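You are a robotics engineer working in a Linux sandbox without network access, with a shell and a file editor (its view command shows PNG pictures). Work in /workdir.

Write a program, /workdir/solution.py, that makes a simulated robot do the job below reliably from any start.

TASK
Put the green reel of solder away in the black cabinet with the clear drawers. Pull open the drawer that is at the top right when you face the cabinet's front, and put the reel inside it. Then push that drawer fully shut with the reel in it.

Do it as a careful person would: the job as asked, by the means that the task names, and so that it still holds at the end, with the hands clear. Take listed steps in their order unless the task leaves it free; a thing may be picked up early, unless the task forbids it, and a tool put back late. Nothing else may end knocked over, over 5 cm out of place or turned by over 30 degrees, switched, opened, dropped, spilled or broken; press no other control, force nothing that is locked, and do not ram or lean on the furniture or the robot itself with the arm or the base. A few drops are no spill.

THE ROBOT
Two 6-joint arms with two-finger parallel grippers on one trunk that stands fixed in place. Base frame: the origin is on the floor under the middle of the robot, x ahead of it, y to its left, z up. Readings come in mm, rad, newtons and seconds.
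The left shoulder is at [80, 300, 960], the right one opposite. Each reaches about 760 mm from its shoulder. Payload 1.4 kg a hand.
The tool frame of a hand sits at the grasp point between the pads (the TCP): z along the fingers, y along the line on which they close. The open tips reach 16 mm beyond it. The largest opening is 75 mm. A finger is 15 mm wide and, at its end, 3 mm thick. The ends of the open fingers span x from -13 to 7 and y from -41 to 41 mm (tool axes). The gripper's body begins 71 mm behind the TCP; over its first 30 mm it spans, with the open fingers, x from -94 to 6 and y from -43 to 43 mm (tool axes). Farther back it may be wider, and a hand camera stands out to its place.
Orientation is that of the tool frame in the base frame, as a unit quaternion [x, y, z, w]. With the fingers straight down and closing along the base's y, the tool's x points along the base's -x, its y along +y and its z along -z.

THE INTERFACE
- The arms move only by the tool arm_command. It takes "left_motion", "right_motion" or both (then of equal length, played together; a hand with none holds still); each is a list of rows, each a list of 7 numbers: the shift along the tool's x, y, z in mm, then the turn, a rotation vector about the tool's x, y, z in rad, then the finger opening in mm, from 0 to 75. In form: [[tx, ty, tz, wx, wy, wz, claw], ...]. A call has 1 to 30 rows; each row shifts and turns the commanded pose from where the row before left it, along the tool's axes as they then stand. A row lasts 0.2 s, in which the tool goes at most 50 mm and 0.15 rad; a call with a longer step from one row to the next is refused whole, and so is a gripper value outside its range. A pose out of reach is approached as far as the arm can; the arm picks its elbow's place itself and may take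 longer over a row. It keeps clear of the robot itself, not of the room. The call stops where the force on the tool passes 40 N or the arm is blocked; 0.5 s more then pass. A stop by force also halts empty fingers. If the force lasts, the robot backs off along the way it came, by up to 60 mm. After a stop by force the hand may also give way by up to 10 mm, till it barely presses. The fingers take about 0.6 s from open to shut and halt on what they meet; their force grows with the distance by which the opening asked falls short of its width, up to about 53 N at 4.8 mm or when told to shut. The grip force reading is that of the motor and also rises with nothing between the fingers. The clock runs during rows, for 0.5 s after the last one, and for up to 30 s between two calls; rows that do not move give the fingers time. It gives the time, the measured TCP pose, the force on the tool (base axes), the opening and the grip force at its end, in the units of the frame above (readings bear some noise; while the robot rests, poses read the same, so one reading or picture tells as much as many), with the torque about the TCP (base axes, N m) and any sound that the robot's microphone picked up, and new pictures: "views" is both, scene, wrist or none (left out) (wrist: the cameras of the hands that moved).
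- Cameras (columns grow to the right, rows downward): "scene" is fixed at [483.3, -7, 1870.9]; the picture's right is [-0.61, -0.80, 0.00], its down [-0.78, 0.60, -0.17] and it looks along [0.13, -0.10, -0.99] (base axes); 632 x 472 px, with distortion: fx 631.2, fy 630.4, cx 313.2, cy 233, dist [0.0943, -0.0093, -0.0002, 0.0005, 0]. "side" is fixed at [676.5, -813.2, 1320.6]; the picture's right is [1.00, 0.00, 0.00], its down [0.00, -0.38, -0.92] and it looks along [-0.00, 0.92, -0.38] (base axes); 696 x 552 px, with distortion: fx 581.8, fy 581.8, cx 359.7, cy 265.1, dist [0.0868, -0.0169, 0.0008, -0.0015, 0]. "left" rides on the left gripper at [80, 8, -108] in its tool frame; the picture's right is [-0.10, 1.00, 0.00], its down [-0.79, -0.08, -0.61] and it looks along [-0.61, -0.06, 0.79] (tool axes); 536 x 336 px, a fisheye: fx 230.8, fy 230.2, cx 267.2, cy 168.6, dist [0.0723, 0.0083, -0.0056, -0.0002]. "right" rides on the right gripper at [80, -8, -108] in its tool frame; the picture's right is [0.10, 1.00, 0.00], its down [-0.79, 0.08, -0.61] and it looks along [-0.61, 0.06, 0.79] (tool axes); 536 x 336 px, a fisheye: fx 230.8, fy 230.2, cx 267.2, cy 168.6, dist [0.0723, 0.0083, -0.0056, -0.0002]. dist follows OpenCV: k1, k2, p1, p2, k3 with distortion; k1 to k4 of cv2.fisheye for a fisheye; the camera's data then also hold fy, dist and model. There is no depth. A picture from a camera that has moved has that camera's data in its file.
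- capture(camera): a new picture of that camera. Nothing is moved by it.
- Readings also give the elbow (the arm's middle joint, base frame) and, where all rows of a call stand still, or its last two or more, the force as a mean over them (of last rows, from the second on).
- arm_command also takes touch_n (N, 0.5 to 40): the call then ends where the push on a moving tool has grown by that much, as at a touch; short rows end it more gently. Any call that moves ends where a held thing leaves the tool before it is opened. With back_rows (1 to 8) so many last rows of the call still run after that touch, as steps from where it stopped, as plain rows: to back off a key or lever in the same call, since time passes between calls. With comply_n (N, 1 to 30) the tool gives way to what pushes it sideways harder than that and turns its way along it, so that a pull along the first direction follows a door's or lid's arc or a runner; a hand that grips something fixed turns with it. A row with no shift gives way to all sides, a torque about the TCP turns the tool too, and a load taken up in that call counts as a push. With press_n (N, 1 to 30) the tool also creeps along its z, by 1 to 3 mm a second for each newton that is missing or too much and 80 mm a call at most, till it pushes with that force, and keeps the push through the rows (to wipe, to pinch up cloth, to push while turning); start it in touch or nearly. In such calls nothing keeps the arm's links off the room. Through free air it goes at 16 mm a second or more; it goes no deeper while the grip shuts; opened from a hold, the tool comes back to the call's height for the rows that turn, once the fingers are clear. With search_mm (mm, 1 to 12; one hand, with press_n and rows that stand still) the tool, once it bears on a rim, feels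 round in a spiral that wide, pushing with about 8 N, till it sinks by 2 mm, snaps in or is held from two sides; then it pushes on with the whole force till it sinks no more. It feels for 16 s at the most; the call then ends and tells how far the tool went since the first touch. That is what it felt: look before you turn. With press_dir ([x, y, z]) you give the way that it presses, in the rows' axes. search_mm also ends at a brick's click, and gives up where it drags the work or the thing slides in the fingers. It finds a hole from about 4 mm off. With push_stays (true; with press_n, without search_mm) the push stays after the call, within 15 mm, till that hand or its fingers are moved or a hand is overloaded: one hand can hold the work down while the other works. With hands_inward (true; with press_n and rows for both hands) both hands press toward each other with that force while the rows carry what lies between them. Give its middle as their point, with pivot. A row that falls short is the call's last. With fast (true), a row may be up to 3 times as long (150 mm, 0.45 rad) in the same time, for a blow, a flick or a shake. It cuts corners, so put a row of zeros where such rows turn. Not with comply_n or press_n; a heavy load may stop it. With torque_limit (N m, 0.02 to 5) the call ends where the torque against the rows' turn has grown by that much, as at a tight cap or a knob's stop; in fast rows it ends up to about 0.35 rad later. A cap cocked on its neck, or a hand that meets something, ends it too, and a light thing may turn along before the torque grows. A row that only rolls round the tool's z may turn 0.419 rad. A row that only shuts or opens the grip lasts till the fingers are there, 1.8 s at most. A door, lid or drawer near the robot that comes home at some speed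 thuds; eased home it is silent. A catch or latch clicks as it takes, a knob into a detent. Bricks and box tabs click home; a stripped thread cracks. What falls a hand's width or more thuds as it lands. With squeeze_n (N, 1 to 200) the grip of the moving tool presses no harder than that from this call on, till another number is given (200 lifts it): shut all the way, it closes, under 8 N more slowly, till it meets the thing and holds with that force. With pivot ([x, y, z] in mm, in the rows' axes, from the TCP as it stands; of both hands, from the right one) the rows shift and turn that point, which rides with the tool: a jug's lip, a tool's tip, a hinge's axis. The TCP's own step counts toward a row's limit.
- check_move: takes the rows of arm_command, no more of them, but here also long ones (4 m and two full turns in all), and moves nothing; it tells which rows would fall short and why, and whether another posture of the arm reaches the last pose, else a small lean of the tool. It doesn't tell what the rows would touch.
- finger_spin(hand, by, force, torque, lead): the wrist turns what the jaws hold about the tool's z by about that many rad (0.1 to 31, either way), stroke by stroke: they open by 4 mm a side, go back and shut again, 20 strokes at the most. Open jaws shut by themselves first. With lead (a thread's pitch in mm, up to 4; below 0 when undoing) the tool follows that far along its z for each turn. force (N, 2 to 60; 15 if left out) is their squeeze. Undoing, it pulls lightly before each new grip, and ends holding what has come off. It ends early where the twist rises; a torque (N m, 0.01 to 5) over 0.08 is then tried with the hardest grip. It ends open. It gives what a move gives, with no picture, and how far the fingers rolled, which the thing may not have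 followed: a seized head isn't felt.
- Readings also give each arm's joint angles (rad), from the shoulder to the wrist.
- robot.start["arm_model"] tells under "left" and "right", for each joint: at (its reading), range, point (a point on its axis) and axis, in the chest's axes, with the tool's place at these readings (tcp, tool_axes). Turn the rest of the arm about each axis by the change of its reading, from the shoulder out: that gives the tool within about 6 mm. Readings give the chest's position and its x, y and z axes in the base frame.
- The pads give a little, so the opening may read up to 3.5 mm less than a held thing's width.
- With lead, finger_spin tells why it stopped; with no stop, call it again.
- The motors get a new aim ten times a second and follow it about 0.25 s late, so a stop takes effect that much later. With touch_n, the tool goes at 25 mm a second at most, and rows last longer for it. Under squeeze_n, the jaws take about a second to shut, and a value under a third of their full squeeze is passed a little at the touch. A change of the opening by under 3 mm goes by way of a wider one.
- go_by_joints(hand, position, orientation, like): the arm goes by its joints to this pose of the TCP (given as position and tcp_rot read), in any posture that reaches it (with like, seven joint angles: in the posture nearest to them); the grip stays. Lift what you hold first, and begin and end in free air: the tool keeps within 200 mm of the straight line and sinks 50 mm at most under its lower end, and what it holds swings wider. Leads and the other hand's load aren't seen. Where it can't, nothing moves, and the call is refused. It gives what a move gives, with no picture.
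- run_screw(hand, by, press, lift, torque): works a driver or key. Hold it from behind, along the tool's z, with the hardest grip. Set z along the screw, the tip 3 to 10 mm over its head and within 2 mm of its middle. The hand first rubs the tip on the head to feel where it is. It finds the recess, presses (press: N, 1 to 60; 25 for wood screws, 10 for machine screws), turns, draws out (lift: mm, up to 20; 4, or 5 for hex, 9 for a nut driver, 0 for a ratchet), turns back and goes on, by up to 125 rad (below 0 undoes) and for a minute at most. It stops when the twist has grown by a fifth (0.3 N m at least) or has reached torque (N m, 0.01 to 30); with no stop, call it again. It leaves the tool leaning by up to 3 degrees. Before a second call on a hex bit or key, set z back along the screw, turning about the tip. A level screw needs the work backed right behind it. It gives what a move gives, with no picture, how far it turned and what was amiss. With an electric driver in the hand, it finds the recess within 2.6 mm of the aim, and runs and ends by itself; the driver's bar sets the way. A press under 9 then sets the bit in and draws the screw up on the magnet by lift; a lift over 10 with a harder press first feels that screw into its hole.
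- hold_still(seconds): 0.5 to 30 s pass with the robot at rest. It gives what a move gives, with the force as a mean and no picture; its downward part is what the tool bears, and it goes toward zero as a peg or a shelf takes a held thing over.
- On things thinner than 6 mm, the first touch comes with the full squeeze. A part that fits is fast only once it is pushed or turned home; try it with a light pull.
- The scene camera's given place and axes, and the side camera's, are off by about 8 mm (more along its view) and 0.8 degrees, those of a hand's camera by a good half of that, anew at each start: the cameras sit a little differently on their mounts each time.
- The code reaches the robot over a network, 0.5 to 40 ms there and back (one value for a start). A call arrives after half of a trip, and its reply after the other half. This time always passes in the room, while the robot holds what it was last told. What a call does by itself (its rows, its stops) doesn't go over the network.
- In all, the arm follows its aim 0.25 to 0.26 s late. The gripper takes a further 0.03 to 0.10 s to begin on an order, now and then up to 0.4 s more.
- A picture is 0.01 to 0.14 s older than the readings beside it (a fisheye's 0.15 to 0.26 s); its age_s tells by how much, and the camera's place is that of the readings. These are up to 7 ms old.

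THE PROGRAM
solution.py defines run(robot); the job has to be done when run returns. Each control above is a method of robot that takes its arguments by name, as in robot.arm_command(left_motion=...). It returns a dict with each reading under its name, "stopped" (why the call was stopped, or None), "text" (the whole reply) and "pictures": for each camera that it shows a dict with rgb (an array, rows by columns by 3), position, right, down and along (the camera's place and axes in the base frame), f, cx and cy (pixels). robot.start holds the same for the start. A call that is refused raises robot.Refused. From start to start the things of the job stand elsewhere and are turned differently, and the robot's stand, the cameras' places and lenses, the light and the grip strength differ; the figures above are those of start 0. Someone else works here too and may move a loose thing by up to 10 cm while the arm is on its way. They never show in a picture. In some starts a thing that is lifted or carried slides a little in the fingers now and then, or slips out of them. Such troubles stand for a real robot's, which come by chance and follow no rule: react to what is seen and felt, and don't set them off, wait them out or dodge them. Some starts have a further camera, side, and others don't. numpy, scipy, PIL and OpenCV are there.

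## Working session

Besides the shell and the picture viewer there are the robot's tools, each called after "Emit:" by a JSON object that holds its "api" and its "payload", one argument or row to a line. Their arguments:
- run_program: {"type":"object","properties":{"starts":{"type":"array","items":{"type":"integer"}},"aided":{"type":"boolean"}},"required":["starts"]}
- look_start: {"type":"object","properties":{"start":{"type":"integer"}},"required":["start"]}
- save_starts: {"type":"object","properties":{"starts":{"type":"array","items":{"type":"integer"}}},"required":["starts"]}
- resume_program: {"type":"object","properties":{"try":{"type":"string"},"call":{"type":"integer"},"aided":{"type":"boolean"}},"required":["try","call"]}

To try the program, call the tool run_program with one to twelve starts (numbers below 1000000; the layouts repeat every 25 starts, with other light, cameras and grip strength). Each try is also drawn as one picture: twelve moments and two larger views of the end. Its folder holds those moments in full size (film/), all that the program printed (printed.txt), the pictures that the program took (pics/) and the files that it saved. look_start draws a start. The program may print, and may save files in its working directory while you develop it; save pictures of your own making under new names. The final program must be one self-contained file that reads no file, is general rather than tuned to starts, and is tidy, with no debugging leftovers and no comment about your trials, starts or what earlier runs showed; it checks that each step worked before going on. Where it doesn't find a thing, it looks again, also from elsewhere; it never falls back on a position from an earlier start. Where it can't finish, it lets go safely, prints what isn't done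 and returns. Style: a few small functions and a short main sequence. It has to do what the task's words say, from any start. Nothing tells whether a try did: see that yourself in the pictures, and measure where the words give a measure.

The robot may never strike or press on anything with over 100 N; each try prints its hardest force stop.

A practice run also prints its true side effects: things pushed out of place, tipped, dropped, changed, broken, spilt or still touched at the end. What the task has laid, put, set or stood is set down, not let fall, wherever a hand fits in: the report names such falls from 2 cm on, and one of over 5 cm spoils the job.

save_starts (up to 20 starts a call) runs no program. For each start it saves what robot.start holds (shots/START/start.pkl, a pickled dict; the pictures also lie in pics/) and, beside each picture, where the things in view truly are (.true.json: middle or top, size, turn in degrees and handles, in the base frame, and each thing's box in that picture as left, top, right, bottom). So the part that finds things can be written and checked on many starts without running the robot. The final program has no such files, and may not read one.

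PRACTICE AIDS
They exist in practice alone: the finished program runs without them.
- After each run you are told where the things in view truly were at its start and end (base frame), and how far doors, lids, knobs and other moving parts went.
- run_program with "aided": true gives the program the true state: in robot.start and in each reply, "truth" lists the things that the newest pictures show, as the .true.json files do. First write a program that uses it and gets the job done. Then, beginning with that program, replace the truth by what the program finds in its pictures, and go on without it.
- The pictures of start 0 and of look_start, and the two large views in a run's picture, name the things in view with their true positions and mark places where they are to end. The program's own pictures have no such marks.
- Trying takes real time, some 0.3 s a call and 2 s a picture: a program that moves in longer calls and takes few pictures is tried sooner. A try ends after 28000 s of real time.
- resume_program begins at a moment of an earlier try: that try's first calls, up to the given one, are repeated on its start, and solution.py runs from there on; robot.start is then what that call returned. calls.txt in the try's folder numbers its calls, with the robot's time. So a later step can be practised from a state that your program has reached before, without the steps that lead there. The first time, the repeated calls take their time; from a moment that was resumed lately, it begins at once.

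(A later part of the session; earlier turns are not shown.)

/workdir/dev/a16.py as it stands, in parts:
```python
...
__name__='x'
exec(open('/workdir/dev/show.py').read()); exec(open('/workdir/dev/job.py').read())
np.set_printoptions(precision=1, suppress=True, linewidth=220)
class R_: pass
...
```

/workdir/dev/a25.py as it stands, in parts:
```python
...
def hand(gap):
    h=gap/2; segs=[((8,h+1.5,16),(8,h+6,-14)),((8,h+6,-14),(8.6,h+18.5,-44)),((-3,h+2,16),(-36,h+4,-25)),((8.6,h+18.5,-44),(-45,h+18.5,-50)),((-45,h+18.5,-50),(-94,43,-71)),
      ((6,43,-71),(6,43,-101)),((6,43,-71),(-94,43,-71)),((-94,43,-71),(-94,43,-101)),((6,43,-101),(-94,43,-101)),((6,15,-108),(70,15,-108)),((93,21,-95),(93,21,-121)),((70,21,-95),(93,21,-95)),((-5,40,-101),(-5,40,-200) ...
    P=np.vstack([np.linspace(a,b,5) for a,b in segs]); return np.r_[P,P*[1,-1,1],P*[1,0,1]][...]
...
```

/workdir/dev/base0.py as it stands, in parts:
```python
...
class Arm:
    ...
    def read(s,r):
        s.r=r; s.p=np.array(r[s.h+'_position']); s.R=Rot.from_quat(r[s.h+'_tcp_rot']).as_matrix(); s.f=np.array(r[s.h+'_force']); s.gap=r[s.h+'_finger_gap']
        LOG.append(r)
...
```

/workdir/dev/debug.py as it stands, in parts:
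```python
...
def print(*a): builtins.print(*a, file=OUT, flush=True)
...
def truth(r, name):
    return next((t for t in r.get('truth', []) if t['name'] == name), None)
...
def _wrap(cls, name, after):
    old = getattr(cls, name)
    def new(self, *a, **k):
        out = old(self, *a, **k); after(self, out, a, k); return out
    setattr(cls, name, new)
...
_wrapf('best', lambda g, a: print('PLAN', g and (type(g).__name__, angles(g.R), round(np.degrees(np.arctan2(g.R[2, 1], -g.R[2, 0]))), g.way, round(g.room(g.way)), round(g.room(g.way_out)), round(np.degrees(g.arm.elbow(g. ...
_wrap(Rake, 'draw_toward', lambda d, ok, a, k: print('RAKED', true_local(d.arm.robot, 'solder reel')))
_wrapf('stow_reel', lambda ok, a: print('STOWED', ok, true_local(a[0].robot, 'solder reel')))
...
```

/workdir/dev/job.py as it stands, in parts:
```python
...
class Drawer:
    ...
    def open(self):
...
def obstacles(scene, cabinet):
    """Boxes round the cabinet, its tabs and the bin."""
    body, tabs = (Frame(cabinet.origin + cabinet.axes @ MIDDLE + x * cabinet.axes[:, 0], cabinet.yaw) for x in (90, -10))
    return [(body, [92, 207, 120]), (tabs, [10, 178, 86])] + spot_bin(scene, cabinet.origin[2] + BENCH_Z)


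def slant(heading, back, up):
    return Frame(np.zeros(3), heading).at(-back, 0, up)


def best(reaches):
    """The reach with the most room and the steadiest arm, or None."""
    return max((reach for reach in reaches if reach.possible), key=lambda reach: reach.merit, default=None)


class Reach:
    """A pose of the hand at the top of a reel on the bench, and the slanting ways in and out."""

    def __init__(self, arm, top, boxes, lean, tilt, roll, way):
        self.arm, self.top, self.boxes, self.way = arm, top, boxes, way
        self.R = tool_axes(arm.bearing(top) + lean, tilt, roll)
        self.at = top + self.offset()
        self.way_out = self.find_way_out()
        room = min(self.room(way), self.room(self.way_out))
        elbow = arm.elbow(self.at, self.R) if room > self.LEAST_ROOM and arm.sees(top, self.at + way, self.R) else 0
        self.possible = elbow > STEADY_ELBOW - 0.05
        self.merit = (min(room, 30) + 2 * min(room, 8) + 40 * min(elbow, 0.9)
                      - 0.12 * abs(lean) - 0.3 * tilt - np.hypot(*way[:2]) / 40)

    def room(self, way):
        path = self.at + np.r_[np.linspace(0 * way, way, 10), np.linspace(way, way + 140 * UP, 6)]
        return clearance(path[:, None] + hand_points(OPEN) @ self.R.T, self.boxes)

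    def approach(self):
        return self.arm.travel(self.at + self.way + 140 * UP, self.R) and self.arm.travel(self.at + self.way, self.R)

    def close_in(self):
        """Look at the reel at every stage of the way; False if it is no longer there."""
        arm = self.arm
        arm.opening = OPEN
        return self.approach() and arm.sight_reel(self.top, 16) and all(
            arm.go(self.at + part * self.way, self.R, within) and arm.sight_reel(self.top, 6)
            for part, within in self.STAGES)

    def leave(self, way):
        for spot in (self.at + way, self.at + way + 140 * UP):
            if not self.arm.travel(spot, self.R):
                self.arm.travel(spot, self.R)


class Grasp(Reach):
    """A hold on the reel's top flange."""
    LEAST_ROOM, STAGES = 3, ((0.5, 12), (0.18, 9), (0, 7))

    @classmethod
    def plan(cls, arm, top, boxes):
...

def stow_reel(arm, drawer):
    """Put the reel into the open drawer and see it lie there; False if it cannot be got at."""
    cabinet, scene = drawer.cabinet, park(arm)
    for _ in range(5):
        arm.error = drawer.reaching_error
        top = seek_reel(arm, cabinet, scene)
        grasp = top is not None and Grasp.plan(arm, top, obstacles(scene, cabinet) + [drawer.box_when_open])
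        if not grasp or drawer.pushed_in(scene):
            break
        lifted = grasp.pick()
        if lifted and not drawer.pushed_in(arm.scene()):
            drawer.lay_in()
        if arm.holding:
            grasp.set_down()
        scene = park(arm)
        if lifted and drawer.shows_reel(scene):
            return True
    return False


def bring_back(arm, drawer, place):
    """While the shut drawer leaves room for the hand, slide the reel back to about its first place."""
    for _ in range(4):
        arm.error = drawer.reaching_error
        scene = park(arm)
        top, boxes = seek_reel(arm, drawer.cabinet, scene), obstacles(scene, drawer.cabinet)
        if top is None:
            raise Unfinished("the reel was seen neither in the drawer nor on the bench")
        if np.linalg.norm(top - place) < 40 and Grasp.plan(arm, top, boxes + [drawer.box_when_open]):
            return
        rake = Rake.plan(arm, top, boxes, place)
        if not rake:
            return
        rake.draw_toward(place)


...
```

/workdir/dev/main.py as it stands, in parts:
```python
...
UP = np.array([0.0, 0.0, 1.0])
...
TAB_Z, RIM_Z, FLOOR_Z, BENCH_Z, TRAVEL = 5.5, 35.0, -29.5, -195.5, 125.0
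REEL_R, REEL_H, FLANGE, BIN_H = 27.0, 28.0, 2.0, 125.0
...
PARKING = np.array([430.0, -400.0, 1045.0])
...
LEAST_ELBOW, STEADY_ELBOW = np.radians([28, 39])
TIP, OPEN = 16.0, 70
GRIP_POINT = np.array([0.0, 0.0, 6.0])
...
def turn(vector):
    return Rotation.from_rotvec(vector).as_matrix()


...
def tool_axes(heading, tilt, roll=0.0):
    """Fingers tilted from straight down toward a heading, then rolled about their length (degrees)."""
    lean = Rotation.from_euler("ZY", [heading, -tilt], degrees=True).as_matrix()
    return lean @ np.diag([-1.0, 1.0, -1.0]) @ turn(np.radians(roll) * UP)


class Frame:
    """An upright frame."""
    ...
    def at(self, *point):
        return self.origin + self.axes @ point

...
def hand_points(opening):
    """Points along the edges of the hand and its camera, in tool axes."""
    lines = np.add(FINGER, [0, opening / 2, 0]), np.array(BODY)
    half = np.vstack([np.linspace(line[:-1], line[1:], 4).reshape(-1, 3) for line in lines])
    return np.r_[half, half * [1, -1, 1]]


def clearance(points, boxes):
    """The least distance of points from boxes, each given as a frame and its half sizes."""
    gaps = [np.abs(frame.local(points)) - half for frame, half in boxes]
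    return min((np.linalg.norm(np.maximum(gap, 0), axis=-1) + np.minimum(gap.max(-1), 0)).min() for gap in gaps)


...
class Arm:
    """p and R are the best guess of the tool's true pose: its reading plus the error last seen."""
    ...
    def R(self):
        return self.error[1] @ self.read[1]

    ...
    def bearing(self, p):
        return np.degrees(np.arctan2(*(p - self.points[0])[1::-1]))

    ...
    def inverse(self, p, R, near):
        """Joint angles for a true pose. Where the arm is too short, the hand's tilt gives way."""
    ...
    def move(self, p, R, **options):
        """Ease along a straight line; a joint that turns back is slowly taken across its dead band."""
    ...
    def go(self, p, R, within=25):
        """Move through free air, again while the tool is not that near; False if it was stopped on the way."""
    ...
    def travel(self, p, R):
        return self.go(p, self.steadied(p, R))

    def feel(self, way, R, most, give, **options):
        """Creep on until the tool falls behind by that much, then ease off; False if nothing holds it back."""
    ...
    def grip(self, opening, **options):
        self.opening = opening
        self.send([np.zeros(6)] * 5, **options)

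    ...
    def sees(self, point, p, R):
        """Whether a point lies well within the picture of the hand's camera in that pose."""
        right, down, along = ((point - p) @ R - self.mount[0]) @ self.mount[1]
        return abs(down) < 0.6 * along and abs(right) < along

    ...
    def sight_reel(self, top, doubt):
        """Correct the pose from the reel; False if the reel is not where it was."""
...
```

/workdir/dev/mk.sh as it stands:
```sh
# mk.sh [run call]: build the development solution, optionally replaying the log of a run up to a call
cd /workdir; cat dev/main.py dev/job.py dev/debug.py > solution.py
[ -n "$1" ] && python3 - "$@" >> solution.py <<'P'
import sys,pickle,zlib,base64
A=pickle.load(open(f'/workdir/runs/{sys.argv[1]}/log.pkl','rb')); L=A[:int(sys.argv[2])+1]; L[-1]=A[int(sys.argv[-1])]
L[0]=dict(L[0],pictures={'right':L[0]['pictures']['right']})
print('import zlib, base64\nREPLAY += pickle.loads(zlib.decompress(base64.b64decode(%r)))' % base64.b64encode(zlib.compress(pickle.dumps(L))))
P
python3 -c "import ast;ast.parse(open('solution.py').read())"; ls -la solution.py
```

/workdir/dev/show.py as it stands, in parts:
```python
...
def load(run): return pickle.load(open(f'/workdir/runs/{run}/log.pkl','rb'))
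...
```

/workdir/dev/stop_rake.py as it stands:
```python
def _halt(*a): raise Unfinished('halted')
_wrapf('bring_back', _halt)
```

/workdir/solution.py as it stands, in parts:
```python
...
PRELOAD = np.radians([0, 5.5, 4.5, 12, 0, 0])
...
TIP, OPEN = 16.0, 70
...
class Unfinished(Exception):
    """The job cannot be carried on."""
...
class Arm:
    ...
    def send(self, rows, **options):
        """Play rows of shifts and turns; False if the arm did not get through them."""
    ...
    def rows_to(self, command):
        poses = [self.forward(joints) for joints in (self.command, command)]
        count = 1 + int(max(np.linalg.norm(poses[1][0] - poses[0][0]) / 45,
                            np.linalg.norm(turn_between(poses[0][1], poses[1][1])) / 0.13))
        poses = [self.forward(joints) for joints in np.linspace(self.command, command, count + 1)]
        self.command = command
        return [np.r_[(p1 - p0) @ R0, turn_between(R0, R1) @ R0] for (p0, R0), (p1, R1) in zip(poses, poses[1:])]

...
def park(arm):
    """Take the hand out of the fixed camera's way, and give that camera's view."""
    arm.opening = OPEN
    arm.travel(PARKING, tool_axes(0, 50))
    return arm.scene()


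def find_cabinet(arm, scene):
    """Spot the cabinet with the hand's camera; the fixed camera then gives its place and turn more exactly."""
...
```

```bash
cd /workdir; sed -n '53,120p' runs/044_start18/out.txt | cut -c1-210
```

```text
FOUND [ -45.9  -47.1 -167.5] true (array([ -49. ,  -53. , -181.5]), 0)
PLAN ('Rake', array([20.4, 66. ]), -47, array([ -25.8, -137.6,   90. ]), -13, -13, 36)
 t203.5 p [ 754.8 -227.9 1023.5] [21. 66.] e51 miss [-0.1 -1.2 -1.6] lag [ 0.3  0.4 -0.   0.   0.1 -0.7] f [-14.  -1.  -4.] gap 69.9 | -0.0 ([738, -126, 754], 0) 
 t207.9 p [ 757.8 -228.3  887.3] [20. 66.] e69 miss [ 2.9 -1.6  2.2] lag [ 0.3  0.5  1.4 -0.7  0.2  0. ] f [1. 0. 1.] gap 69.9 | -0.0 ([738, -126, 754], 0) 
reel 54 True 0.71 0.71 shift [10.9  2.1  2.2] offset [23.2 16.1  3.7] twist [-3.9  0.8  3.9] p [ 768.7 -226.3  889.6]
 t211.7 p [ 766.8 -166.5  844.4] [21. 66.] e68 miss [ 0.3 -1.6 -0.3] lag [ 0.3  0.7 -0.5 -0.5  0.6  0.9] f [-4. -2.  2.] gap 69.9 | -0.0 ([738, -126, 754], 0) 
reel 56 True 0.79 0.79 shift [-4.9 -1.7 -0.5] offset [18.3 14.4  3.1] twist [-4.5  0.4  3.9] p [ 761.9 -168.2  843.8]
 t215.1 p [ 771.  -129.3  821.2] [20. 66.] e58 miss [-2.   1.2 -0.9] lag [-0.1  0.9 -1.   0.7 -0.2 -0.1] f [-7. -3.  2.] gap 69.9 | -0.0 ([738, -126, 754], 0) 
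reel 58 True 0.79 0.79 shift [-2.   0.7 -1.2] offset [16.3 15.1  1.9] twist [-4.6 -1.   3.9] p [ 769.  -128.6  820. ]
 t218.6 p [ 782.4 -104.8  821.5] [16. 66.] e39 miss [  1.7 -15.6   4.4] lag [ 0.5  1.2  0.1 -1.4 -3.3 -0.3] f [-18.  -6.   5.] gap 69.5 | -0.0 ([738, -126, 754], 0) 
 t221.5 p [ 783.7 -103.3  820.9] [16. 67.] e40 miss [  3.  -14.1   3.8] lag [ 0.4  1.2 -0.1  0.3 -4.1 -0.7] f [-7. -2.  5.] gap 69.5 | -0.0 ([738, -126, 754], 0) 
 t224.5 p [ 782.9 -103.1  820.7] [17. 66.] e40 miss [  2.2 -13.9   3.6] lag [ 0.7  1.1 -0.3 -0.5 -2.7 -0.1] f [-22.  -7.   8.] gap 69.4 | -0.0 ([738, -126, 754], 0) 
 t227.0 p [ 782.3 -109.3  818.5] [16. 65.] e40 miss [  1.6 -20.1  23.4] lag [0. 0. 0. 0. 0. 0.] f [-1. -0.  0.] gap 69.4 | -0.0 ([738, -126, 754], 0) stopped in row 10 (right hand): the force on the tool passed
 t231.4 p [ 757.1 -221.   877.9] [23. 66.] e70 miss [ 2.2  5.8 -7.2] lag [-0.1 -2.1  1.5  0.5  1.8 -0.2] f [ 7.  0. -1.] gap 69.4 | -0.0 ([738, -126, 754], 0) 
 t236.0 p [ 754.2 -226.4 1024.7] [20. 66.] e51 miss [-0.7  0.4 -0.4] lag [-0.2  0.6 -0.6  0.4 -0.2  0. ] f [-6. -0. -2.] gap 69.4 | -0.0 ([738, -126, 754], 0) 
RAKED (array([ -49. ,  -53. , -181.5]), 0)
 t242.4 p [ 429.2 -402.4 1046.9] [ 0. 51.] e111 miss [-0.8 -2.4  1.9] lag [ 0.5 -0.2 -0.   1.1  0.6  0.8] f [3. 0. 1.] gap 69.4 | -0.0 ([738, -126, 754], 0) 
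FOUND [ -45.9  -47.1 -167.5] true (array([ -49. ,  -53. , -181.5]), 0)
PLAN ('Rake', array([20.4, 66. ]), -47, array([ -25.8, -137.6,   90. ]), -13, -13, 36)
 t252.0 p [ 756.8 -227.9 1025.2] [21. 66.] e50 miss [ 1.9 -1.2  0.1] lag [ 0.3 -0.2  1.3 -0.5  0.  -0.8] f [-14.  -2.  -4.] gap 69.4 | -0.0 ([738, -126, 754], 0) 
 t256.6 p [ 755.7 -227.7  887.3] [20. 66.] e70 miss [ 0.8 -1.   2.2] lag [ 0.3  0.9  0.7 -1.   0.2 -0.1] f [ 2. -1.  2.] gap 69.4 | -0.0 ([738, -126, 754], 0) 
reel 69 True 0.73 0.79 shift [10.7  2.   3.4] offset [23.  16.   4.8] twist [-4.3  0.8  3.9] p [ 766.4 -225.8  890.7]
 t260.4 p [ 766.9 -164.6  844.9] [21. 66.] e68 miss [0.4 0.3 0.3] lag [ 0.   0.7 -0.3 -0.4  0.3  0.7] f [-5. -2.  2.] gap 69.4 | -0.0 ([738, -126, 754], 0) 
reel 71 True 0.75 0.79 shift [-5.1 -1.5 -0.6] offset [17.9 14.5  4.2] twist [-4.8  0.3  3.9] p [ 761.8 -166.1  844.3]
 t263.8 p [ 772.5 -131.2  820.9] [20. 66.] e57 miss [-0.5 -0.7 -1.2] lag [ 0.2  0.8 -0.7  0.5  0.3  0.3] f [-7. -4.  1.] gap 69.4 | -0.0 ([738, -126, 754], 0) 
reel 73 True 0.79 0.79 shift [-1.3  0.1 -2.1] offset [16.5 14.6  2.1] twist [-4.3 -0.8  3.9] p [ 771.1 -131.1  818.8]
 t267.3 p [ 782.4 -104.8  822.3] [17. 66.] e41 miss [  1.7 -15.6   5.2] lag [ 0.6  1.8 -1.3  0.2 -2.7 -0.5] f [-15.  -5.   4.] gap 69.4 | -0.0 ([738, -126, 754], 0) 
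 t270.0 p [ 782.5 -103.7  822. ] [17. 66.] e40 miss [  1.8 -14.5   4.9] lag [ 0.6  1.5 -0.6 -1.4 -3.2 -0.5] f [-16.  -6.   7.] gap 69.8 | -0.0 ([738, -126, 754], 0) 
 t272.8 p [ 782.5 -102.7  821.5] [17. 66.] e39 miss [  1.8 -13.5   4.4] lag [ 0.5  1.1  0.1 -1.8 -3.3 -0.5] f [-17.  -6.   9.] gap 69.8 | -0.0 ([738, -126, 754], 0) 
 t274.8 p [ 782.2 -109.2  819.9] [14. 66.] e40 miss [  1.5 -20.   24.8] lag [0. 0. 0. 0. 0. 0.] f [ 2. -0.  0.] gap 69.8 | -0.0 ([738, -126, 754], 0) stopped in row 8 (right hand): the force on the tool passed 
 t279.2 p [ 757.9 -222.6  875.9] [23. 66.] e69 miss [ 3.   4.2 -9.2] lag [ 0.1 -2.6  2.1  0.2  2.1 -0.1] f [ 7.  1. -2.] gap 69.8 | -0.0 ([738, -126, 754], 0) 
 t283.8 p [ 753.7 -226.5 1032.5] [21. 67.] e53 miss [-1.2  0.3  7.4] lag [ 0.1  1.2 -1.3  1.2  0.3  0. ] f [-2.  0.  0.] gap 69.8 | -0.0 ([738, -126, 754], 0) 
RAKED (array([ -49. ,  -53. , -181.5]), 0)
 t290.3 p [ 428.7 -399.  1044.3] [-0. 50.] e111 miss [-1.3  1.  -0.7] lag [-0.3 -0.5  0.1  0.4 -0.4  0.4] f [3. 0. 0.] gap 69.8 | -0.0 ([738, -126, 754], 0) 
FOUND [ -45.9  -47.1 -167.5] true (array([ -49. ,  -53. , -181.5]), 0)
PLAN ('Rake', array([20.4, 66. ]), -47, array([ -25.8, -137.6,   90. ]), -13, -13, 36)
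 t300.4 p [ 756.9 -230.1 1029.1] [20. 66.] e49 miss [ 2.  -3.4  4. ] lag [ 0.3  0.1  1.8 -0.9 -0.6 -0.6] f [-8. -0. -2.] gap 69.8 | -0.0 ([738, -126, 754], 0) 
 t305.0 p [ 754.6 -225.5  884.3] [21. 66.] e71 miss [-0.3  1.2 -0.8] lag [ 0.1  0.7 -0.1  0.5  0.2  0. ] f [-0. -0.  1.] gap 69.8 | -0.0 ([738, -126, 754], 0) 
reel 84 True 0.79 0.79 shift [10.9  1.4  3.6] offset [23.2 15.4  5.1] twist [-4.5  1.   3.9] p [ 765.5 -224.2  888. ]
 t308.8 p [ 766.9 -165.6  845. ] [21. 66.] e68 miss [ 0.4 -0.7  0.4] lag [ 0.2  0.8 -0.1 -1.3  0.4  0.5] f [-6. -1.  2.] gap 69.8 | -0.0 ([738, -126, 754], 0) 
reel 86 True 0.8 0.8 shift [-5.3 -1.  -1.4] offset [17.9 14.5  3.7] twist [-4.8  0.2  3.9] p [ 761.6 -166.5  843.6]
 t312.3 p [ 773.7 -129.6  822. ] [20. 66.] e56 miss [ 0.7  0.8 -0.1] lag [-0.   0.5 -0.1  0.7 -0.   0. ] f [-7. -2.  2.] gap 69.8 | -0.0 ([738, -126, 754], 0) 
reel 88 True 0.79 0.8 shift [-1.7  0.4 -1.6] offset [16.2 14.9  2.1] twist [-4.7 -1.   3.9] p [ 772.  -129.2  820.4]
 t315.7 p [ 781.1 -104.2  820.7] [17. 66.] e41 miss [  0.4 -15.1   3.6] lag [ 0.7  2.1 -2.2  0.4 -2.2 -0.1] f [-22.  -8.   6.] gap 69.6 | -0.0 ([738, -126, 754], 0) 
 t318.5 p [ 781.  -103.4  820.6] [16. 64.] e37 miss [  0.3 -14.3   3.5] lag [ 0.5  0.8  1.7 -3.8 -3.6 -0.6] f [-24.  -9.   8.] gap 69.5 | -0.0 ([738, -126, 754], 0) 
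 t321.4 p [ 783.  -102.   819.6] [17. 67.] e41 miss [  2.3 -12.9   2.5] lag [ 0.3  0.9 -0.2  0.2 -3.5 -0.8] f [-19.  -7.   9.] gap 69.6 | -0.0 ([738, -126, 754], 0) 
 t323.4 p [ 783.4 -109.4  819.7] [14. 67.] e40 miss [  2.7 -20.3  24.6] lag [0. 0. 0. 0. 0. 0.] f [ 4.  1. -0.] gap 69.6 | -0.0 ([738, -126, 754], 0) stopped in row 8 (right hand): the force on the tool passed 
 t327.8 p [ 757.3 -220.2  875.6] [23. 65.] e69 miss [ 2.4  6.5 -9.5] lag [-0.1 -2.6  2.3 -0.4  2.  -0.1] f [ 8.  0. -1.] gap 69.6 | -0.0 ([738, -126, 754], 0) 
 t332.4 p [ 754.9 -227.9 1029.1] [21. 67.] e52 miss [-0.  -1.2  4. ] lag [-0.   0.7 -1.2  1.4  0.4  0.3] f [-4. -0. -2.] gap 69.6 | -0.0 ([738, -126, 754], 0) 
RAKED (array([ -49. ,  -53. , -181.5]), 0)
 t338.9 p [ 429.6 -399.  1047.2] [ 0. 50.] e110 miss [-0.4  1.   2.2] lag [-0.2 -0.5  0.8  0.1 -0.1  0.2] f [ 2. -0.  1.] gap 69.6 | -0.0 ([738, -126, 754], 0) 
FOUND [ -45.9  -47.1 -167.5] true (array([ -49. ,  -53. , -181.5]), 0)
PLAN ('Rake', array([20.4, 66. ]), -47, array([ -25.8, -137.6,   90. ]), -13, -13, 36)
 t348.6 p [ 755.5 -229.7 1025.9] [20. 66.] e51 miss [ 0.6 -3.   0.8] lag [ 0.4  0.6  0.1 -0.  -0.2 -0.6] f [-9. -1. -2.] gap 69.6 | -0.0 ([738, -126, 754], 0) 
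 t353.2 p [ 755.7 -226.9  885.7] [21. 66.] e70 miss [ 0.8 -0.2  0.6] lag [ 0.2  0.5  1.  -0.8 -0.1 -0. ] f [0. 0. 1.] gap 69.6 | -0.0 ([738, -126, 754], 0) 
reel 99 True 0.73 0.8 shift [11.5  1.9  1.5] offset [23.8 16.   2.9] twist [-3.8  0.9  3.9] p [ 767.2 -225.   887.2]
 t357.0 p [ 765.9 -165.3  845. ] [21. 66.] e69 miss [-0.6 -0.5  0.4] lag [ 0.2  0.9 -0.8 -0.2  0.6  0.5] f [-7. -2.  1.] gap 69.6 | -0.0 ([738, -126, 754], 0) 
reel 101 True 0.79 0.8 shift [-5.5 -0.7  1.2] offset [18.3 15.2  4.1] twist [-5.   0.3  3.9] p [ 760.4 -166.1  846.2]
 t360.5 p [ 774.  -129.5  821. ] [20. 66.] e57 miss [ 1.1  1.  -1.2] lag [-0.2  0.3  0.1  0.5 -0.3  0.3] f [-8. -3.  2.] gap 69.6 | -0.0 ([738, -126, 754], 0) 
reel 103 True 0.82 0.82 shift [-2.3 -0.6 -2. ] offset [16.  14.6  2.1] twist [-4.4 -0.9  3.9] p [ 771.7 -130.1  819. ]
 t363.9 p [ 781.5 -104.6  820.3] [17. 66.] e40 miss [  0.8 -15.4   3.2] lag [ 0.7  1.5 -0.5 -1.1 -2.8 -0.6] f [-16.  -6.   5.] gap 69.5 | -0.0 ([738, -126, 754], 0) 
 t366.6 p [ 782.  -103.7  819.8] [16. 66.] e39 miss [  1.3 -14.5   2.7] lag [ 0.4  1.1 -0.3 -1.5 -3.6 -0.9] f [-20.  -6.   7.] gap 69.4 | -0.0 ([738, -126, 754], 0) 
 t369.4 p [ 782.7 -103.1  818.9] [17. 66.] e39 miss [  2.  -13.9   1.8] lag [ 0.6  1.2 -0.5 -0.6 -3.4 -0.3] f [-22.  -9.   9.] gap 69.5 | -0.0 ([738, -126, 754], 0) 
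 t371.5 p [ 780.7 -110.8  816.5] [14. 65.] e39 miss [ -0.  -21.6  21.4] lag [0. 0. 0. 0. 0. 0.] f [ 0.  0. -1.] gap 69.5 | -0.0 ([738, -126, 754], 0) stopped in row 8 (right hand): the force on the tool passed 
 t375.9 p [ 759.2 -220.7  881.1] [23. 67.] e69 miss [ 4.3  6.1 -4. ] lag [ 0.  -2.3  1.8  1.2  2.1 -0.2] f [ 5.  1. -1.] gap 69.5 | -0.0 ([738, -126, 754], 0) 
 t380.5 p [ 756.  -226.4 1027.8] [21. 66.] e49 miss [1.1 0.4 2.7] lag [ 0.1 -0.3  1.5 -1.1  0.3 -0. ] f [-8.  0. -1.] gap 69.5 | -0.0 ([738, -126, 754], 0) 
RAKED (array([ -49. ,  -53. , -181.5]), 0)
 t386.9 p [ 429.8 -401.2 1044.4] [-0. 51.] e110 miss [-0.2 -1.2 -0.6] lag [ 0.1 -0.4 -0.2  1.3  0.2  0.6] f [ 2. -1.  1.] gap 69.5 | -0.0 ([738, -126, 754], 0) 
```

```bash
cd /workdir; python3 - <<'E'
s=open('dev/job.py').read()
a=s.index('class Reach:'); b=s.index('def stow_reel')
s=s[:a]+'''class Reach:
    """A pose of the hand at the top of a reel on the bench, and the slanting ways in and out."""

    def __init__(self, arm, top, boxes, lean, tilt, roll, way):
        self.arm, self.top, self.boxes, self.way = arm, top, boxes, way
        self.R = tool_axes(arm.bearing(top) + lean, tilt, roll)
        self.at = top + self.offset()
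        self.way_out = self.find_way_out()
        room = min(self.room(way), self.room(self.way_out))
        elbow = arm.elbow(self.at, self.R) if room > self.LEAST_ROOM and arm.sees(top, self.at + way, self.R) else 0
        self.possible = elbow > STEADY_ELBOW - 0.05
        self.merit = (min(room, 30) + 2 * min(room, 8) + 40 * min(elbow, 0.9)
                      - 0.12 * abs(lean) - 0.3 * tilt - np.hypot(*way[:2]) / 40)

    def room(self, way):
        path = self.at + np.r_[np.linspace(0 * way, way, 10), np.linspace(way, way + 140 * UP, 6)]
        return clearance(path[:, None] + hand_points(OPEN) @ self.R.T, self.boxes)

    def approach(self):
        return self.arm.travel(self.at + self.way + 140 * UP, self.R) and self.arm.travel(self.at + self.way, self.R)

    def close_in(self):
        """Look at the reel at every stage of the way; False if it is no longer there."""
        arm = self.arm
        arm.opening = OPEN
        return self.approach() and arm.sight_reel(self.top, 16) and all(
            arm.go(self.at + part * self.way, self.R, within) and arm.sight_reel(self.top, 6)
            for part, within in self.STAGES)

    def leave(self, way):
        for spot in (self.at + way, self.at + way + 140 * UP):
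            if not self.arm.travel(spot, self.R):
                self.arm.travel(spot, self.R)

    def find_way_out(self):
        return self.way * [0.5, 0.5, 0]

    def draw_toward(self, place):
        """Slide the reel along the bench, out along the way the hand came."""
        out = self.way_out / np.linalg.norm(self.way_out)
        slide = out * np.clip((place - self.top) @ out + 10, 35, 80)
        if not self.engage():
            return self.leave(self.way)
        self.arm.move(self.at + slide, self.R)
        self.arm.grip(OPEN)
        self.leave(slide + 135 * UP)


class Grasp(Reach):
    """A hold on the reel's top flange."""
    LEAST_ROOM, STAGES = 3, ((0.5, 12), (0.18, 9), (0, 7))

    @classmethod
    def plan(cls, arm, top, boxes):
        return best(cls(arm, top, boxes, lean, tilt, 0, slant(arm.bearing(top) + lean, back, 135))
                    for lean in range(-40, 51, 5) for tilt, back in ((42, 70), (42, 140), (47, 110), (52, 140)))

    def offset(self):
        return -UP - self.R @ GRIP_POINT

    def find_way_out(self):
        return max((self.way * [k, k, 1] for k in (0, 0.25, 0.5, 1)), key=lambda way: min(self.room(way), 20))

    def engage(self):
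        arm = self.arm
        if self.close_in():
            if np.linalg.norm(self.at - arm.p) > 7:
                arm.move(self.at, self.R)
            arm.grip(0, squeeze_n=25)
        if not arm.holding:
            arm.grip(OPEN)
        return arm.holding

    def pick(self):
        """Grip the reel and lift it as straight as there is room for; True if it is in the hand."""
        self.leave(self.way_out if self.engage() else self.way)
        return self.arm.holding

    def set_down(self):
        self.approach()
        self.arm.go(self.at + 0.15 * self.way, self.R)
        self.arm.feel(-UP, self.R, 50, give=10)
        self.arm.grip(OPEN)
        self.leave(self.way)


class Tow(Grasp):
    LEAST_ROOM = -18

    @classmethod
    def plan(cls, arm, top, boxes, place):
        return best(cls(arm, top, boxes, lean, tilt, 0, slant(arm.bearing(top) + lean + swing, 140, 110))
                    for swing in (0, 15, 30) for lean in range(-10, 56, 4) for tilt in (46, 50, 54))

    def offset(self):
        return 3 * UP - self.R @ GRIP_POINT

    find_way_out = Reach.find_way_out


class Rake(Reach):
    """The left fingertip hooked behind the reel: it gets in where there is no room or reach for a grasp.

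    The flatter the hand lies, the more it is rolled, so that its camera stays clear of the bench.
    """
    LEAST_ROOM, STAGES = -18, ((0.55, 12), (0.3, 9))
    POSES = (50, -10), (54, -15), (58, -27), (62, -37)

    @classmethod
    def plan(cls, arm, top, boxes, place):
        heading = np.degrees(np.arctan2(*(top - place)[1::-1]))
        return best(cls(arm, top, boxes, lean, *pose, slant(heading + swing, 140, 90))
                    for swing in (0, 12, 24, 36) for lean in range(-10, 56, 5) for pose in cls.POSES)

    def offset(self):
        return -self.way * [1, 1, 0] * (REEL_R + 5) / 140 - self.R @ [7, OPEN / 2, -2]

    def engage(self):
        """Reach over the reel and lower the fingertip behind it."""
        return self.close_in() and self.arm.go(self.at + 22 * UP, self.R, 7) and self.arm.go(self.at, self.R, 7)


'''+s[b:]
s=s.replace("rake = Rake.plan(arm, top, boxes, place)","rake = best(filter(None, [kind.plan(arm, top, boxes, place) for kind in KINDS]))")
s=s.replace("def stow_reel","KINDS = Tow, Rake\n\n\ndef stow_reel")
open('dev/job.py','w').write(s)
d=open('dev/debug.py').read()
d=d.replace("_wrap(Rake, 'draw_toward'","_wrap(Reach, 'draw_toward'")
open('dev/debug.py','w').write(d)
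E
cat > dev/a43.py <<'E'
import sys,time
args=sys.argv[1:]; sys.argv=['x','g']
exec(open('/workdir/dev/a16.py').read())
rob=R_(); rob.start=pickle.load(open('/workdir/shots/0/start.pkl','rb')); arm=Arm(rob)
arm.joints=arm.inverse(PARKING,tool_axes(0,50),arm.joints)
spot_bin=lambda s,z:[(Frame(cab.at(-247.5,23,BENCH_Z),cab.yaw),[120,78,125])]
for a in args:
  cab={'A':Frame(np.array([787,-73,935.5]),0),'B':Frame(np.array([787,-173,935.5]),0),'C':Frame(np.array([717,-113,935.5]),-45)}[a]; print(a); place=cab.at(-108,-112,BENCH_Z+REEL_H)
  for X,Y in ((-46,-48),(-45,-70),(-80,-34),(-76,-54),(-60,-35),(-95,-25),(-95,-55),(-62,-75)):
    row=''
    for off,tw in (([12,12,2],[-5,1,4]),([-10,0,8],[0,-2,0])):
      arm.error=np.array(off,float),turn(np.radians(tw))
      top=cab.at(X,Y,BENCH_Z+REEL_H); b=obstacles(None,cab)
      for K in KINDS:
            g=K.plan(arm,top,b,place)
            if not g: row+=' '*16+'----'+' '*16; continue
            rm=[min(type(g).room(type('o',(),dict(at=g.at,R=g.R,boxes=bb)),w) for w in (g.way,g.way_out)) for bb in (b[:2],b[2:])]
            row+=f' {type(g).__name__[0]} c{rm[0]:3.0f} b{rm[1]:3.0f} l{(np.degrees(np.arctan2(g.R[1,2],g.R[0,2]))-arm.bearing(top)):3.0f} t{np.degrees(np.arccos(-g.R[2,2])):.0f} w{np.degrees(np.arctan2(-g.way[1],-g.way[0]))-cab.yaw:3.0f} e{np.degrees(arm.elbow(g.at,g.R)):2.0f} m{g.merit:3.0f}'
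      row+=' |'
    print(f'{X:4}{Y:4}',row,flush=True)
E
time python3 dev/a43.py A C
```

```text
A
 -46 -48  T c 19 b  4 l 26 t54 w 71 e40 m 19 R c -6 b -7 l  5 t62 w 82 e45 m-13 |                ----                                ----                 |
 -45 -70  T c 36 b  9 l 18 t54 w 61 e49 m 38 R c  5 b  9 l  5 t62 w 70 e44 m 23 |                ----                                ----                 |
 -80 -34  T c 28 b-14 l 46 t54 w 78 e37 m-40 R c -7 b -7 l 30 t58 w 94 e51 m-11 |                ----                 R c -0 b-16 l 20 t62 w 94 e40 m-45 |
 -76 -54  T c 42 b -8 l 34 t54 w 79 e55 m-12 R c  4 b  3 l 25 t58 w 85 e52 m 22 |                ----                 R c 11 b -6 l 15 t62 w 85 e41 m-14 |
 -60 -35  T c 22 b -8 l 30 t54 w 76 e45 m-14 R c -5 b -6 l 20 t62 w 94 e54 m -5 |                ----                                ----                 |
 -95 -25                 ----                 R c  5 b-14 l 35 t58 w 94 e54 m-32 |                ----                                ----                 |
 -95 -55  T c 52 b-10 l 46 t54 w 61 e53 m-21 R c 18 b -5 l 25 t54 w 77 e52 m -1 |                ----                 R c 27 b-14 l 10 t58 w 77 e43 m-32 |
 -62 -75  T c 46 b  8 l 34 t54 w 47 e49 m 33 R c 19 b 17 l 15 t58 w 75 e48 m 44 | T c 45 b -4 l  6 t54 w 49 e37 m -6                ----                 |
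C
 -46 -48  T c 11 b 10 l-10 t50 w 82 e85 m 43 R c-16 b 31 l-10 t50 w 46 e68 m-32 | T c 11 b 10 l-10 t50 w 82 e69 m 43 R c-16 b 31 l-10 t50 w 46 e45 m-37 |
 -45 -70  T c 26 b 25 l -2 t50 w 74 e93 m 58 R c  7 b 28 l-10 t54 w 34 e81 m 37 | T c 26 b 25 l -2 t50 w 74 e79 m 58 R c  7 b 28 l-10 t54 w 34 e66 m 37 |
 -80 -34  T c  7 b  5 l 46 t54 w112 e74 m 24 R c -4 b -2 l-10 t50 w106 e72 m  5 | T c  8 b  4 l 42 t54 w108 e54 m 23 R c -4 b -2 l-10 t50 w106 e52 m  5 |
 -76 -54  T c 15 b 13 l 46 t54 w111 e80 m 40 R c  3 b 10 l-10 t50 w 97 e78 m 25 | T c 15 b 13 l 46 t54 w111 e58 m 40 R c  3 b 10 l-10 t50 w 97 e60 m 25 |
 -60 -35  T c  8 b  8 l 14 t54 w 78 e88 m 37 R c -9 b -6 l 10 t62 w 94 e80 m-15 | T c  8 b  8 l 14 t54 w 78 e72 m 37 R c -9 b -6 l 10 t62 w 94 e64 m-15 |
 -95 -25  T c 15 b -7 l 46 t54 w113 e73 m -9 R c -0 b  1 l  5 t50 w 94 e68 m 16 | T c 17 b -7 l 42 t54 w109 e52 m-10 R c -0 b  1 l  5 t50 w 94 e42 m 10 |
 -95 -55  T c 26 b  9 l 54 t46 w120 e69 m 37 R c  7 b  1 l-10 t50 w 77 e80 m 21 | T c 27 b  9 l 54 t54 w120 e50 m 34 R c  7 b  1 l-10 t50 w 77 e63 m 21 |
 -62 -75  T c 23 b 24 l 22 t54 w 85 e98 m 53 R c 14 b 26 l-10 t50 w 39 e82 m 46 | T c 23 b 24 l 22 t54 w 85 e84 m 53 R c 14 b 26 l-10 t50 w 39 e66 m 46 |
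real	2m4.628s
user	2m4.506s
sys	0m0.137s
```

```bash
cd /workdir; for d in runs/02[234]_* runs/038_*; do y=$(grep -m1 CABINET $d/out.txt | cut -c9-36); case "$y" in *-45*|*-44*|*-46*) continue;; esac; echo "$(basename $d) $(grep -m1 '^locate' $d/out.txt | grep -o 'offset.*twist[^p]*') | $(grep '^reel' $d/out.txt | tail -1 | grep -o 'offset.*')"; done
```

```text
022_start13 offset [-16.7   0.1  17.1] twist [ 0.3 -1.6 -0.2]  | offset [-21.6 -12.7  13.6] twist [ 0.3 -4.4 -0.2] p [ 645.2 -190.9  773.6]
022_start14 offset [-1.3 19.9 -2.4] twist [-4.3  2.1  0.9]  | offset [-2.4 16.9 -4.6] twist [-2.2 -0.1  0.9] p [ 675.5 -176.5  770.8]
022_start15 offset [-3.1 -6.9 32.6] twist [-1.7 -1.7 -0.7]  | offset [  3.4 -16.7  25. ] twist [-0.8 -4.2 -0.9] p [ 588.6 -196.5  792.8]
022_start26 offset [  5.5  -7.2 -11.4] twist [-3.2  2.5  0.6]  | offset [  4.5  -8.2 -13.1] twist [-1.8  1.1  0.6] p [ 687.2 -290.4  762.7]
022_start36 offset [ 0.5 15.2 16.6] twist [-0.2 -0.5 -1.2]  | offset [ 1.4  7.7 13. ] twist [-0.7 -1.7 -1.2] p [ 662.1 -267.4  780.4]
023_start13 offset [-16.5  -0.1  16.8] twist [ 0.3 -1.8 -0.2]  | offset [-22.4 -12.4  12.7] twist [ 0.4 -4.4 -0.3] p [ 631.8 -189.6  775.8]
023_start14 offset [-1.5 19.7 -2.6] twist [-4.2  2.1  0.9]  | offset [-3.  16.8 -4. ] twist [-2.8  0.2  0.9] p [ 675.2 -178.   772.8]
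023_start15 offset [-2.9 -7.  32.5] twist [-1.9 -1.9 -0.8]  | offset [  1.2 -16.6  26.5] twist [-2.  -4.3 -0.9] p [ 656.4 -213.9  793. ]
023_start36 offset [ 0.2 15.  16.3] twist [-0.3 -0.6 -1.3]  | offset [ 1.9  8.5 13. ] twist [-0.1 -1.6 -1.3] p [ 663.9 -267.3  781.2]
024_start0 offset [ 14.3 -14.7  11.6] twist [-0.3  4.2 -3.3]  | offset [ 13.  -17.9   9.4] twist [ 0.8  6.  -3.2] p [ 699.1 -213.1  790.6]
024_start1 offset [ 6.1 11.9 -3.8] twist [-3.2  2.4  0.1]  | offset [ 4.7 12.7 -6.1] twist [-1.3  1.   0.1] p [ 685.3 -271.2  770.3]
024_start13 offset [-17.1  -0.1  17.4] twist [ 0.2 -1.7 -0.1]  | offset [-21.7 -16.3  20.1] twist [-1.6 -2.8 -0.1] p [ 636.  -211.2  798. ]
024_start18 offset [12.3 14.1  1.4] twist [-3.7  0.5  3.9]  | offset [19.9  2.9 18.7] twist [-4.1 -0.1  3.9] p [ 653.6 -222.5  841.1]
024_start21 offset [ 5.5 21.7  3.1] twist [-0.3 -0.2 -0.8]  | offset [ 7.3 17.3  2.2] twist [ 0.5 -1.4 -0.8] p [ 657.9 -187.9  769.8]
024_start24 offset [-16.1  30.3   5.1] twist [ 0.8 -2.   0.7]  | offset [-18.3  23.6   9.3] twist [-1.2 -0.9  0.7] p [ 649.2 -173.2  787.7]
038_start13 offset [-16.9   0.1  16.9] twist [ 0.2 -1.7 -0.3]  | offset [-18.9 -11.2  14.4] twist [ 0.  -4.4 -0.4] p [ 643.2 -193.3  777.3]
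038_start18 offset [12.1 13.7  1. ] twist [-3.7  0.4  3.7]  | offset [14.9  5.7 -0.1] twist [-3.  -2.3  3.7] p [ 695.3 -164.2  769.8]
038_start24 offset [-16.1  30.8   6.1] twist [ 0.6 -1.8  0.7]  | offset [-16.4  23.    4.1] twist [-1.  -2.3  0.7] p [ 675.8 -161.   763.6]
```

```bash
cd /workdir; sh dev/mk.sh 043_start18 50 50; cat dev/stop_rake.py >> solution.py
```

```text
-rw-r--r-- 1 agent agent 4583414 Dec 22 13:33 solution.py
```

Emit:
{"api": "resume_program", "payload": {
  "try": "043_start18",
  "call": 60,
  "aided": true
}}

```text
start 18: the program ran to its end; ended at 202 s after 3 calls; force stops 0; side effects: none; picture: runs/045_start18/film.png
truly, at the start (base frame, mm): top right small parts cabinet drawer middle [860.0, -73.0, 925.0], slid to 0.0 (shut 0.0, open 125.0); solder reel middle [682.0, -173.0, 754.0], turned -72.0 degrees; tester's TEST key middle [474.0, 357.0, 764.0], slid to -0.0 (shut 0.0, open 2.0); cell tester's contact clip middle [465.0, 383.0, 770.0], turned to -0.0 degrees (shut 0.0, open 100.0); cell tester middle [495.0, 380.0, 754.0], turned -96.0 degrees; pencil middle [270.0, 250.0, 744.0], turned -90.0 degrees; steel parts dish middle [520.0, 200.0, 761.0], turned -90.0 degrees; rechargeable cell middle [488.0, 475.0, 742.0], turned -66.0 degrees; rechargeable cell middle [529.0, 448.0, 742.0], turned -116.0 degrees; insulating tape middle [445.0, 90.0, 749.0], turned -90.0 degrees; small circuit board middle [450.0, 520.0, 744.0], turned -83.0 degrees; cross screwdriver middle [660.0, 330.0, 755.0], turned -6.0 degrees; cell charger's contact clip middle [600.0, 475.0, 770.0], turned to -0.0 degrees (shut 0.0, open 100.0); small circuit board middle [542.0, 518.0, 744.0], turned -89.0 degrees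; pliers middle [658.0, 178.0, 748.0], turned -81.0 degrees; parts bin middle [540.0, -50.0, 802.0], turned -90.0 degrees
truly, at the end (base frame, mm): top right small parts cabinet drawer middle [860.0, -73.0, 925.0], slid to -0.0 (shut 0.0, open 125.0); solder reel middle [738.0, -126.0, 754.0], turned -74.0 degrees; top right small parts cabinet drawer inside top [862.0, -73.0, 906.0], turned -90.0 degrees; tester's TEST key middle [474.0, 357.0, 764.0], slid to -0.0 (shut 0.0, open 2.0); cell tester's contact clip middle [465.0, 383.0, 770.0], turned to -0.0 degrees (shut 0.0, open 100.0); cell tester middle [495.0, 380.0, 754.0], turned -96.0 degrees; pencil middle [270.0, 250.0, 744.0], turned -90.0 degrees; steel parts dish middle [520.0, 200.0, 761.0], turned -90.0 degrees; rechargeable cell middle [488.0, 475.0, 742.0], turned -66.0 degrees; rechargeable cell middle [529.0, 448.0, 742.0], turned -116.0 degrees; insulating tape middle [445.0, 90.0, 749.0], turned -90.0 degrees; small circuit board middle [450.0, 520.0, 744.0], turned -83.0 degrees; cross screwdriver middle [660.0, 330.0, 755.0], turned -6.0 degrees; cell charger's contact clip middle [600.0, 475.0, 770.0], turned to -0.0 degrees (shut 0.0, open 100.0); small circuit board middle [542.0, 518.0, 744.0], turned -89.0 degrees; pliers middle [658.0, 178.0, 748.0], turned -81.0 degrees
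truly, parts that move: top right small parts cabinet drawer slides from 0 (shut) to 125 (open) mm: 0 at the start, 0 to 0 on the way, -0 at the end; tester's TEST key slides from 0 (shut) to 2 (open) mm: -0 at the start, -0 to -0 on the way, -0 at the end; cell tester's contact clip turns from 0 (shut) to 100 (open) degrees: -0 at the start, -0 to -0 on the way, -0 at the end; cell charger's contact clip turns from 0 (shut) to 100 (open) degrees: -0 at the start, -0 to -0 on the way, -0 at the end
```

```bash
cd /workdir; sed -n '53,85p' runs/045_start18/out.txt | cut -c1-210
```

```text
FOUND [ -45.9  -47.1 -167.5] true (array([ -49. ,  -53. , -181.5]), 0)
PLAN None
PLAN None
PLAN None
 t201.8 p [ 430.7 -400.9 1039.9] [-0. 50.] e111 miss [ 0.7 -0.9 -5.1] lag [ 0.   0.2 -0.1  0.2  0.1 -0.1] f [-0.  1.  1.] gap 69.9 | -0.0 ([738, -126, 754], 0) 
Not done: halted.
```

```bash
cd /workdir; cat > dev/exp_drag.py <<'E'
TESTS = [(58,-45,0,70),(58,-45,16,70),(58,-45,-16,70),(68,-65,16,70),(68,-65,0,70),(50,-20,16,70),(50,-20,0,70),(62,-80,16,0),(62,-80,0,0),(45,0,16,0)]
def put_reel_away(arm):
    scene = park(arm); cabinet = find_cabinet(arm, scene)
    def reel():
        e = truth(arm.robot.last, 'solder reel'); return np.array(e['centre']) + 14 * UP, e['yaw'], e['tilt']
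    home = reel()[0]
    for k, (tilt, roll, lateral, opening) in enumerate(TESTS):
        top, yaw, tl = reel()
        if tl > 10: break
        h = arm.bearing(top) - 10
        R = tool_axes(h, tilt, roll); arm.opening = opening
        out = Frame(np.zeros(3), h - 115).axes
        if (top - home) @ out[:, 0] > 12: out = -out
        at = top - UP - R @ [7, opening / 2, TIP]
        way = slant(h, 110, 90)
        for tries in range(3):
            top = reel()[0]; at = top - UP - R @ [7, opening / 2, TIP]
            if k == 0: arm.travel(at + way + 140 * UP, R)
            arm.travel(at + way, R)
            if arm.sight_reel(top, 16) and all(arm.go(at + part * way, R, 9) and arm.sight_reel(top, 6) for part in (0.55, 0.3)): break
        top, yaw, _ = reel()
        spot = at + out @ [-12, lateral, 0]
        arm.go(spot + 8 * UP, R, within=5); p0 = arm.p
        start = arm.command; end = start + arm.inverse(arm.p + out[:, 0] * 24, arm.R, arm.joints) - arm.joints
        res = []
        for leg in (start, start + PRELOAD, 6), (start + PRELOAD, end + PRELOAD, 12), (end + PRELOAD, end, 6):
            arm.send([row for command in np.linspace(*leg)[1:] for row in arm.rows_to(command)])
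            tip = arm.p + arm.R @ [7, arm.gap / 2, TIP]
            res.append(((tip - top) @ out, (reel()[0] - top) @ out, np.round(arm.robot.last['right_force'])[2]))
        print('TEST', tilt, roll, lateral, opening, 'fwd' if out[2, 2] > 0 else 'rev', 'tip', res[0][0], res[1][0], 'fz', res[0][2], res[1][2], 'reel', res[0][1][:2], res[1][1][:2], res[2][1][:2], 'yaw', reel()[1] - yaw, reel()[2])
        arm.travel(arm.p + 50 * UP, R)
    arm.travel(arm.p + 200 * UP, R)
    raise Unfinished('x')
E
sed -e "s/_wrap(Reach, 'draw_toward'/_wrap(Rake, 'draw_toward'/" dev/debug.py > /tmp/dbg.py; cat dev/main_043.py dev/job_043.py /tmp/dbg.py dev/exp_drag.py > solution.py
```

```text
(no output)
```

Emit:
{"api": "run_program", "payload": {
  "starts": [1],
  "aided": true
}}

```text
start 1: the program ran to its end; ended at 389 s after 144 calls; force stops 4, the hardest at 51 N; side effects: bench pliers was pushed out of place; done bin was pushed out of place; used board was pushed out of place; picture: runs/046_start1/film.png
truly, at the start (base frame, mm): top right small parts cabinet drawer middle [860.0, -173.0, 925.0], slid to 0.0 (shut 0.0, open 125.0); solder reel middle [684.0, -280.0, 754.0], turned 153.0 degrees; cell tester's contact clip middle [465.0, 283.0, 770.0], turned to -0.0 degrees (shut 0.0, open 100.0); tester's TEST key middle [474.0, 257.0, 764.0], slid to -0.0 (shut 0.0, open 2.0); cell tester middle [495.0, 280.0, 754.0], turned -96.0 degrees; rechargeable cell middle [488.0, 375.0, 742.0], turned -66.0 degrees; small circuit board middle [450.0, 420.0, 744.0], turned -83.0 degrees; rechargeable cell middle [529.0, 348.0, 742.0], turned -116.0 degrees; small circuit board middle [542.0, 418.0, 744.0], turned -89.0 degrees; parts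 bin middle [540.0, -150.0, 802.0], turned -90.0 degrees; pencil middle [270.0, 150.0, 744.0], turned -90.0 degrees; cell charger's contact clip middle [600.0, 375.0, 770.0], turned to -0.0 degrees (shut 0.0, open 100.0); steel parts dish middle [520.0, 100.0, 761.0], turned -90.0 degrees; used adapter board middle [270.0, -100.0, 744.0], turned -90.0 degrees; cell charger middle [641.0, 375.0, 757.0], turned -90.0 degrees; used adapter board middle [595.0, -135.0, 748.0], turned -104.0 degrees
truly, at the end (base frame, mm): top right small parts cabinet drawer middle [860.0, -173.0, 925.0], slid to -0.0 (shut 0.0, open 125.0); solder reel middle [811.0, -355.0, 754.0], turned 127.0 degrees; cell tester's contact clip middle [465.0, 283.0, 770.0], turned to -0.0 degrees (shut 0.0, open 100.0); tester's TEST key middle [474.0, 257.0, 764.0], slid to -0.0 (shut 0.0, open 2.0); cell tester middle [495.0, 280.0, 754.0], turned -96.0 degrees; rechargeable cell middle [488.0, 375.0, 742.0], turned -66.0 degrees; small circuit board middle [450.0, 420.0, 744.0], turned -83.0 degrees; rechargeable cell middle [529.0, 348.0, 742.0], turned -116.0 degrees; small circuit board middle [542.0, 418.0, 744.0], turned -89.0 degrees; pencil middle [270.0, 150.0, 744.0], turned -90.0 degrees; cell charger's contact clip middle [600.0, 375.0, 770.0], turned to -0.0 degrees (shut 0.0, open 100.0); steel parts dish middle [520.0, 100.0, 761.0], turned -90.0 degrees; small screw middle [531.0, 90.0, 756.0], turned 23.0 degrees; cell charger middle [641.0, 375.0, 757.0], turned -90.0 degrees; cross screwdriver middle [660.0, 230.0, 755.0], turned -6.0 degrees; reflow plate's knob middle [645.0, 482.0, 765.0], turned to 0.0 degrees (shut 0.0, open 120.0)
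truly, parts that move: top right small parts cabinet drawer slides from 0 (shut) to 125 (open) mm: 0 at the start, 0 to 0 on the way, -0 at the end; cell tester's contact clip turns from 0 (shut) to 100 (open) degrees: -0 at the start, -0 to -0 on the way, -0 at the end; tester's TEST key slides from 0 (shut) to 2 (open) mm: -0 at the start, -0 to -0 on the way, -0 at the end; cell charger's contact clip turns from 0 (shut) to 100 (open) degrees: -0 at the start, -0 to -0 on the way, -0 at the end; reflow plate's knob turns from 0 (shut) to 120 (open) degrees: 0 at the start, 0 to 0 on the way, 0 at the end; middle right small parts cabinet drawer slides from 0 (shut) to 125 (open) mm: 0 at the start, 0 to 0 on the way, -0 at the end; bottom right small parts cabinet drawer slides from 0 (shut) to 125 (open) mm: 0 at the start, 0 to 0 on the way, 0 at the end; middle third small parts cabinet drawer slides from 0 (shut) to 125 (open) mm: -0 at the start, -0 to -0 on the way, -0 at the end
```

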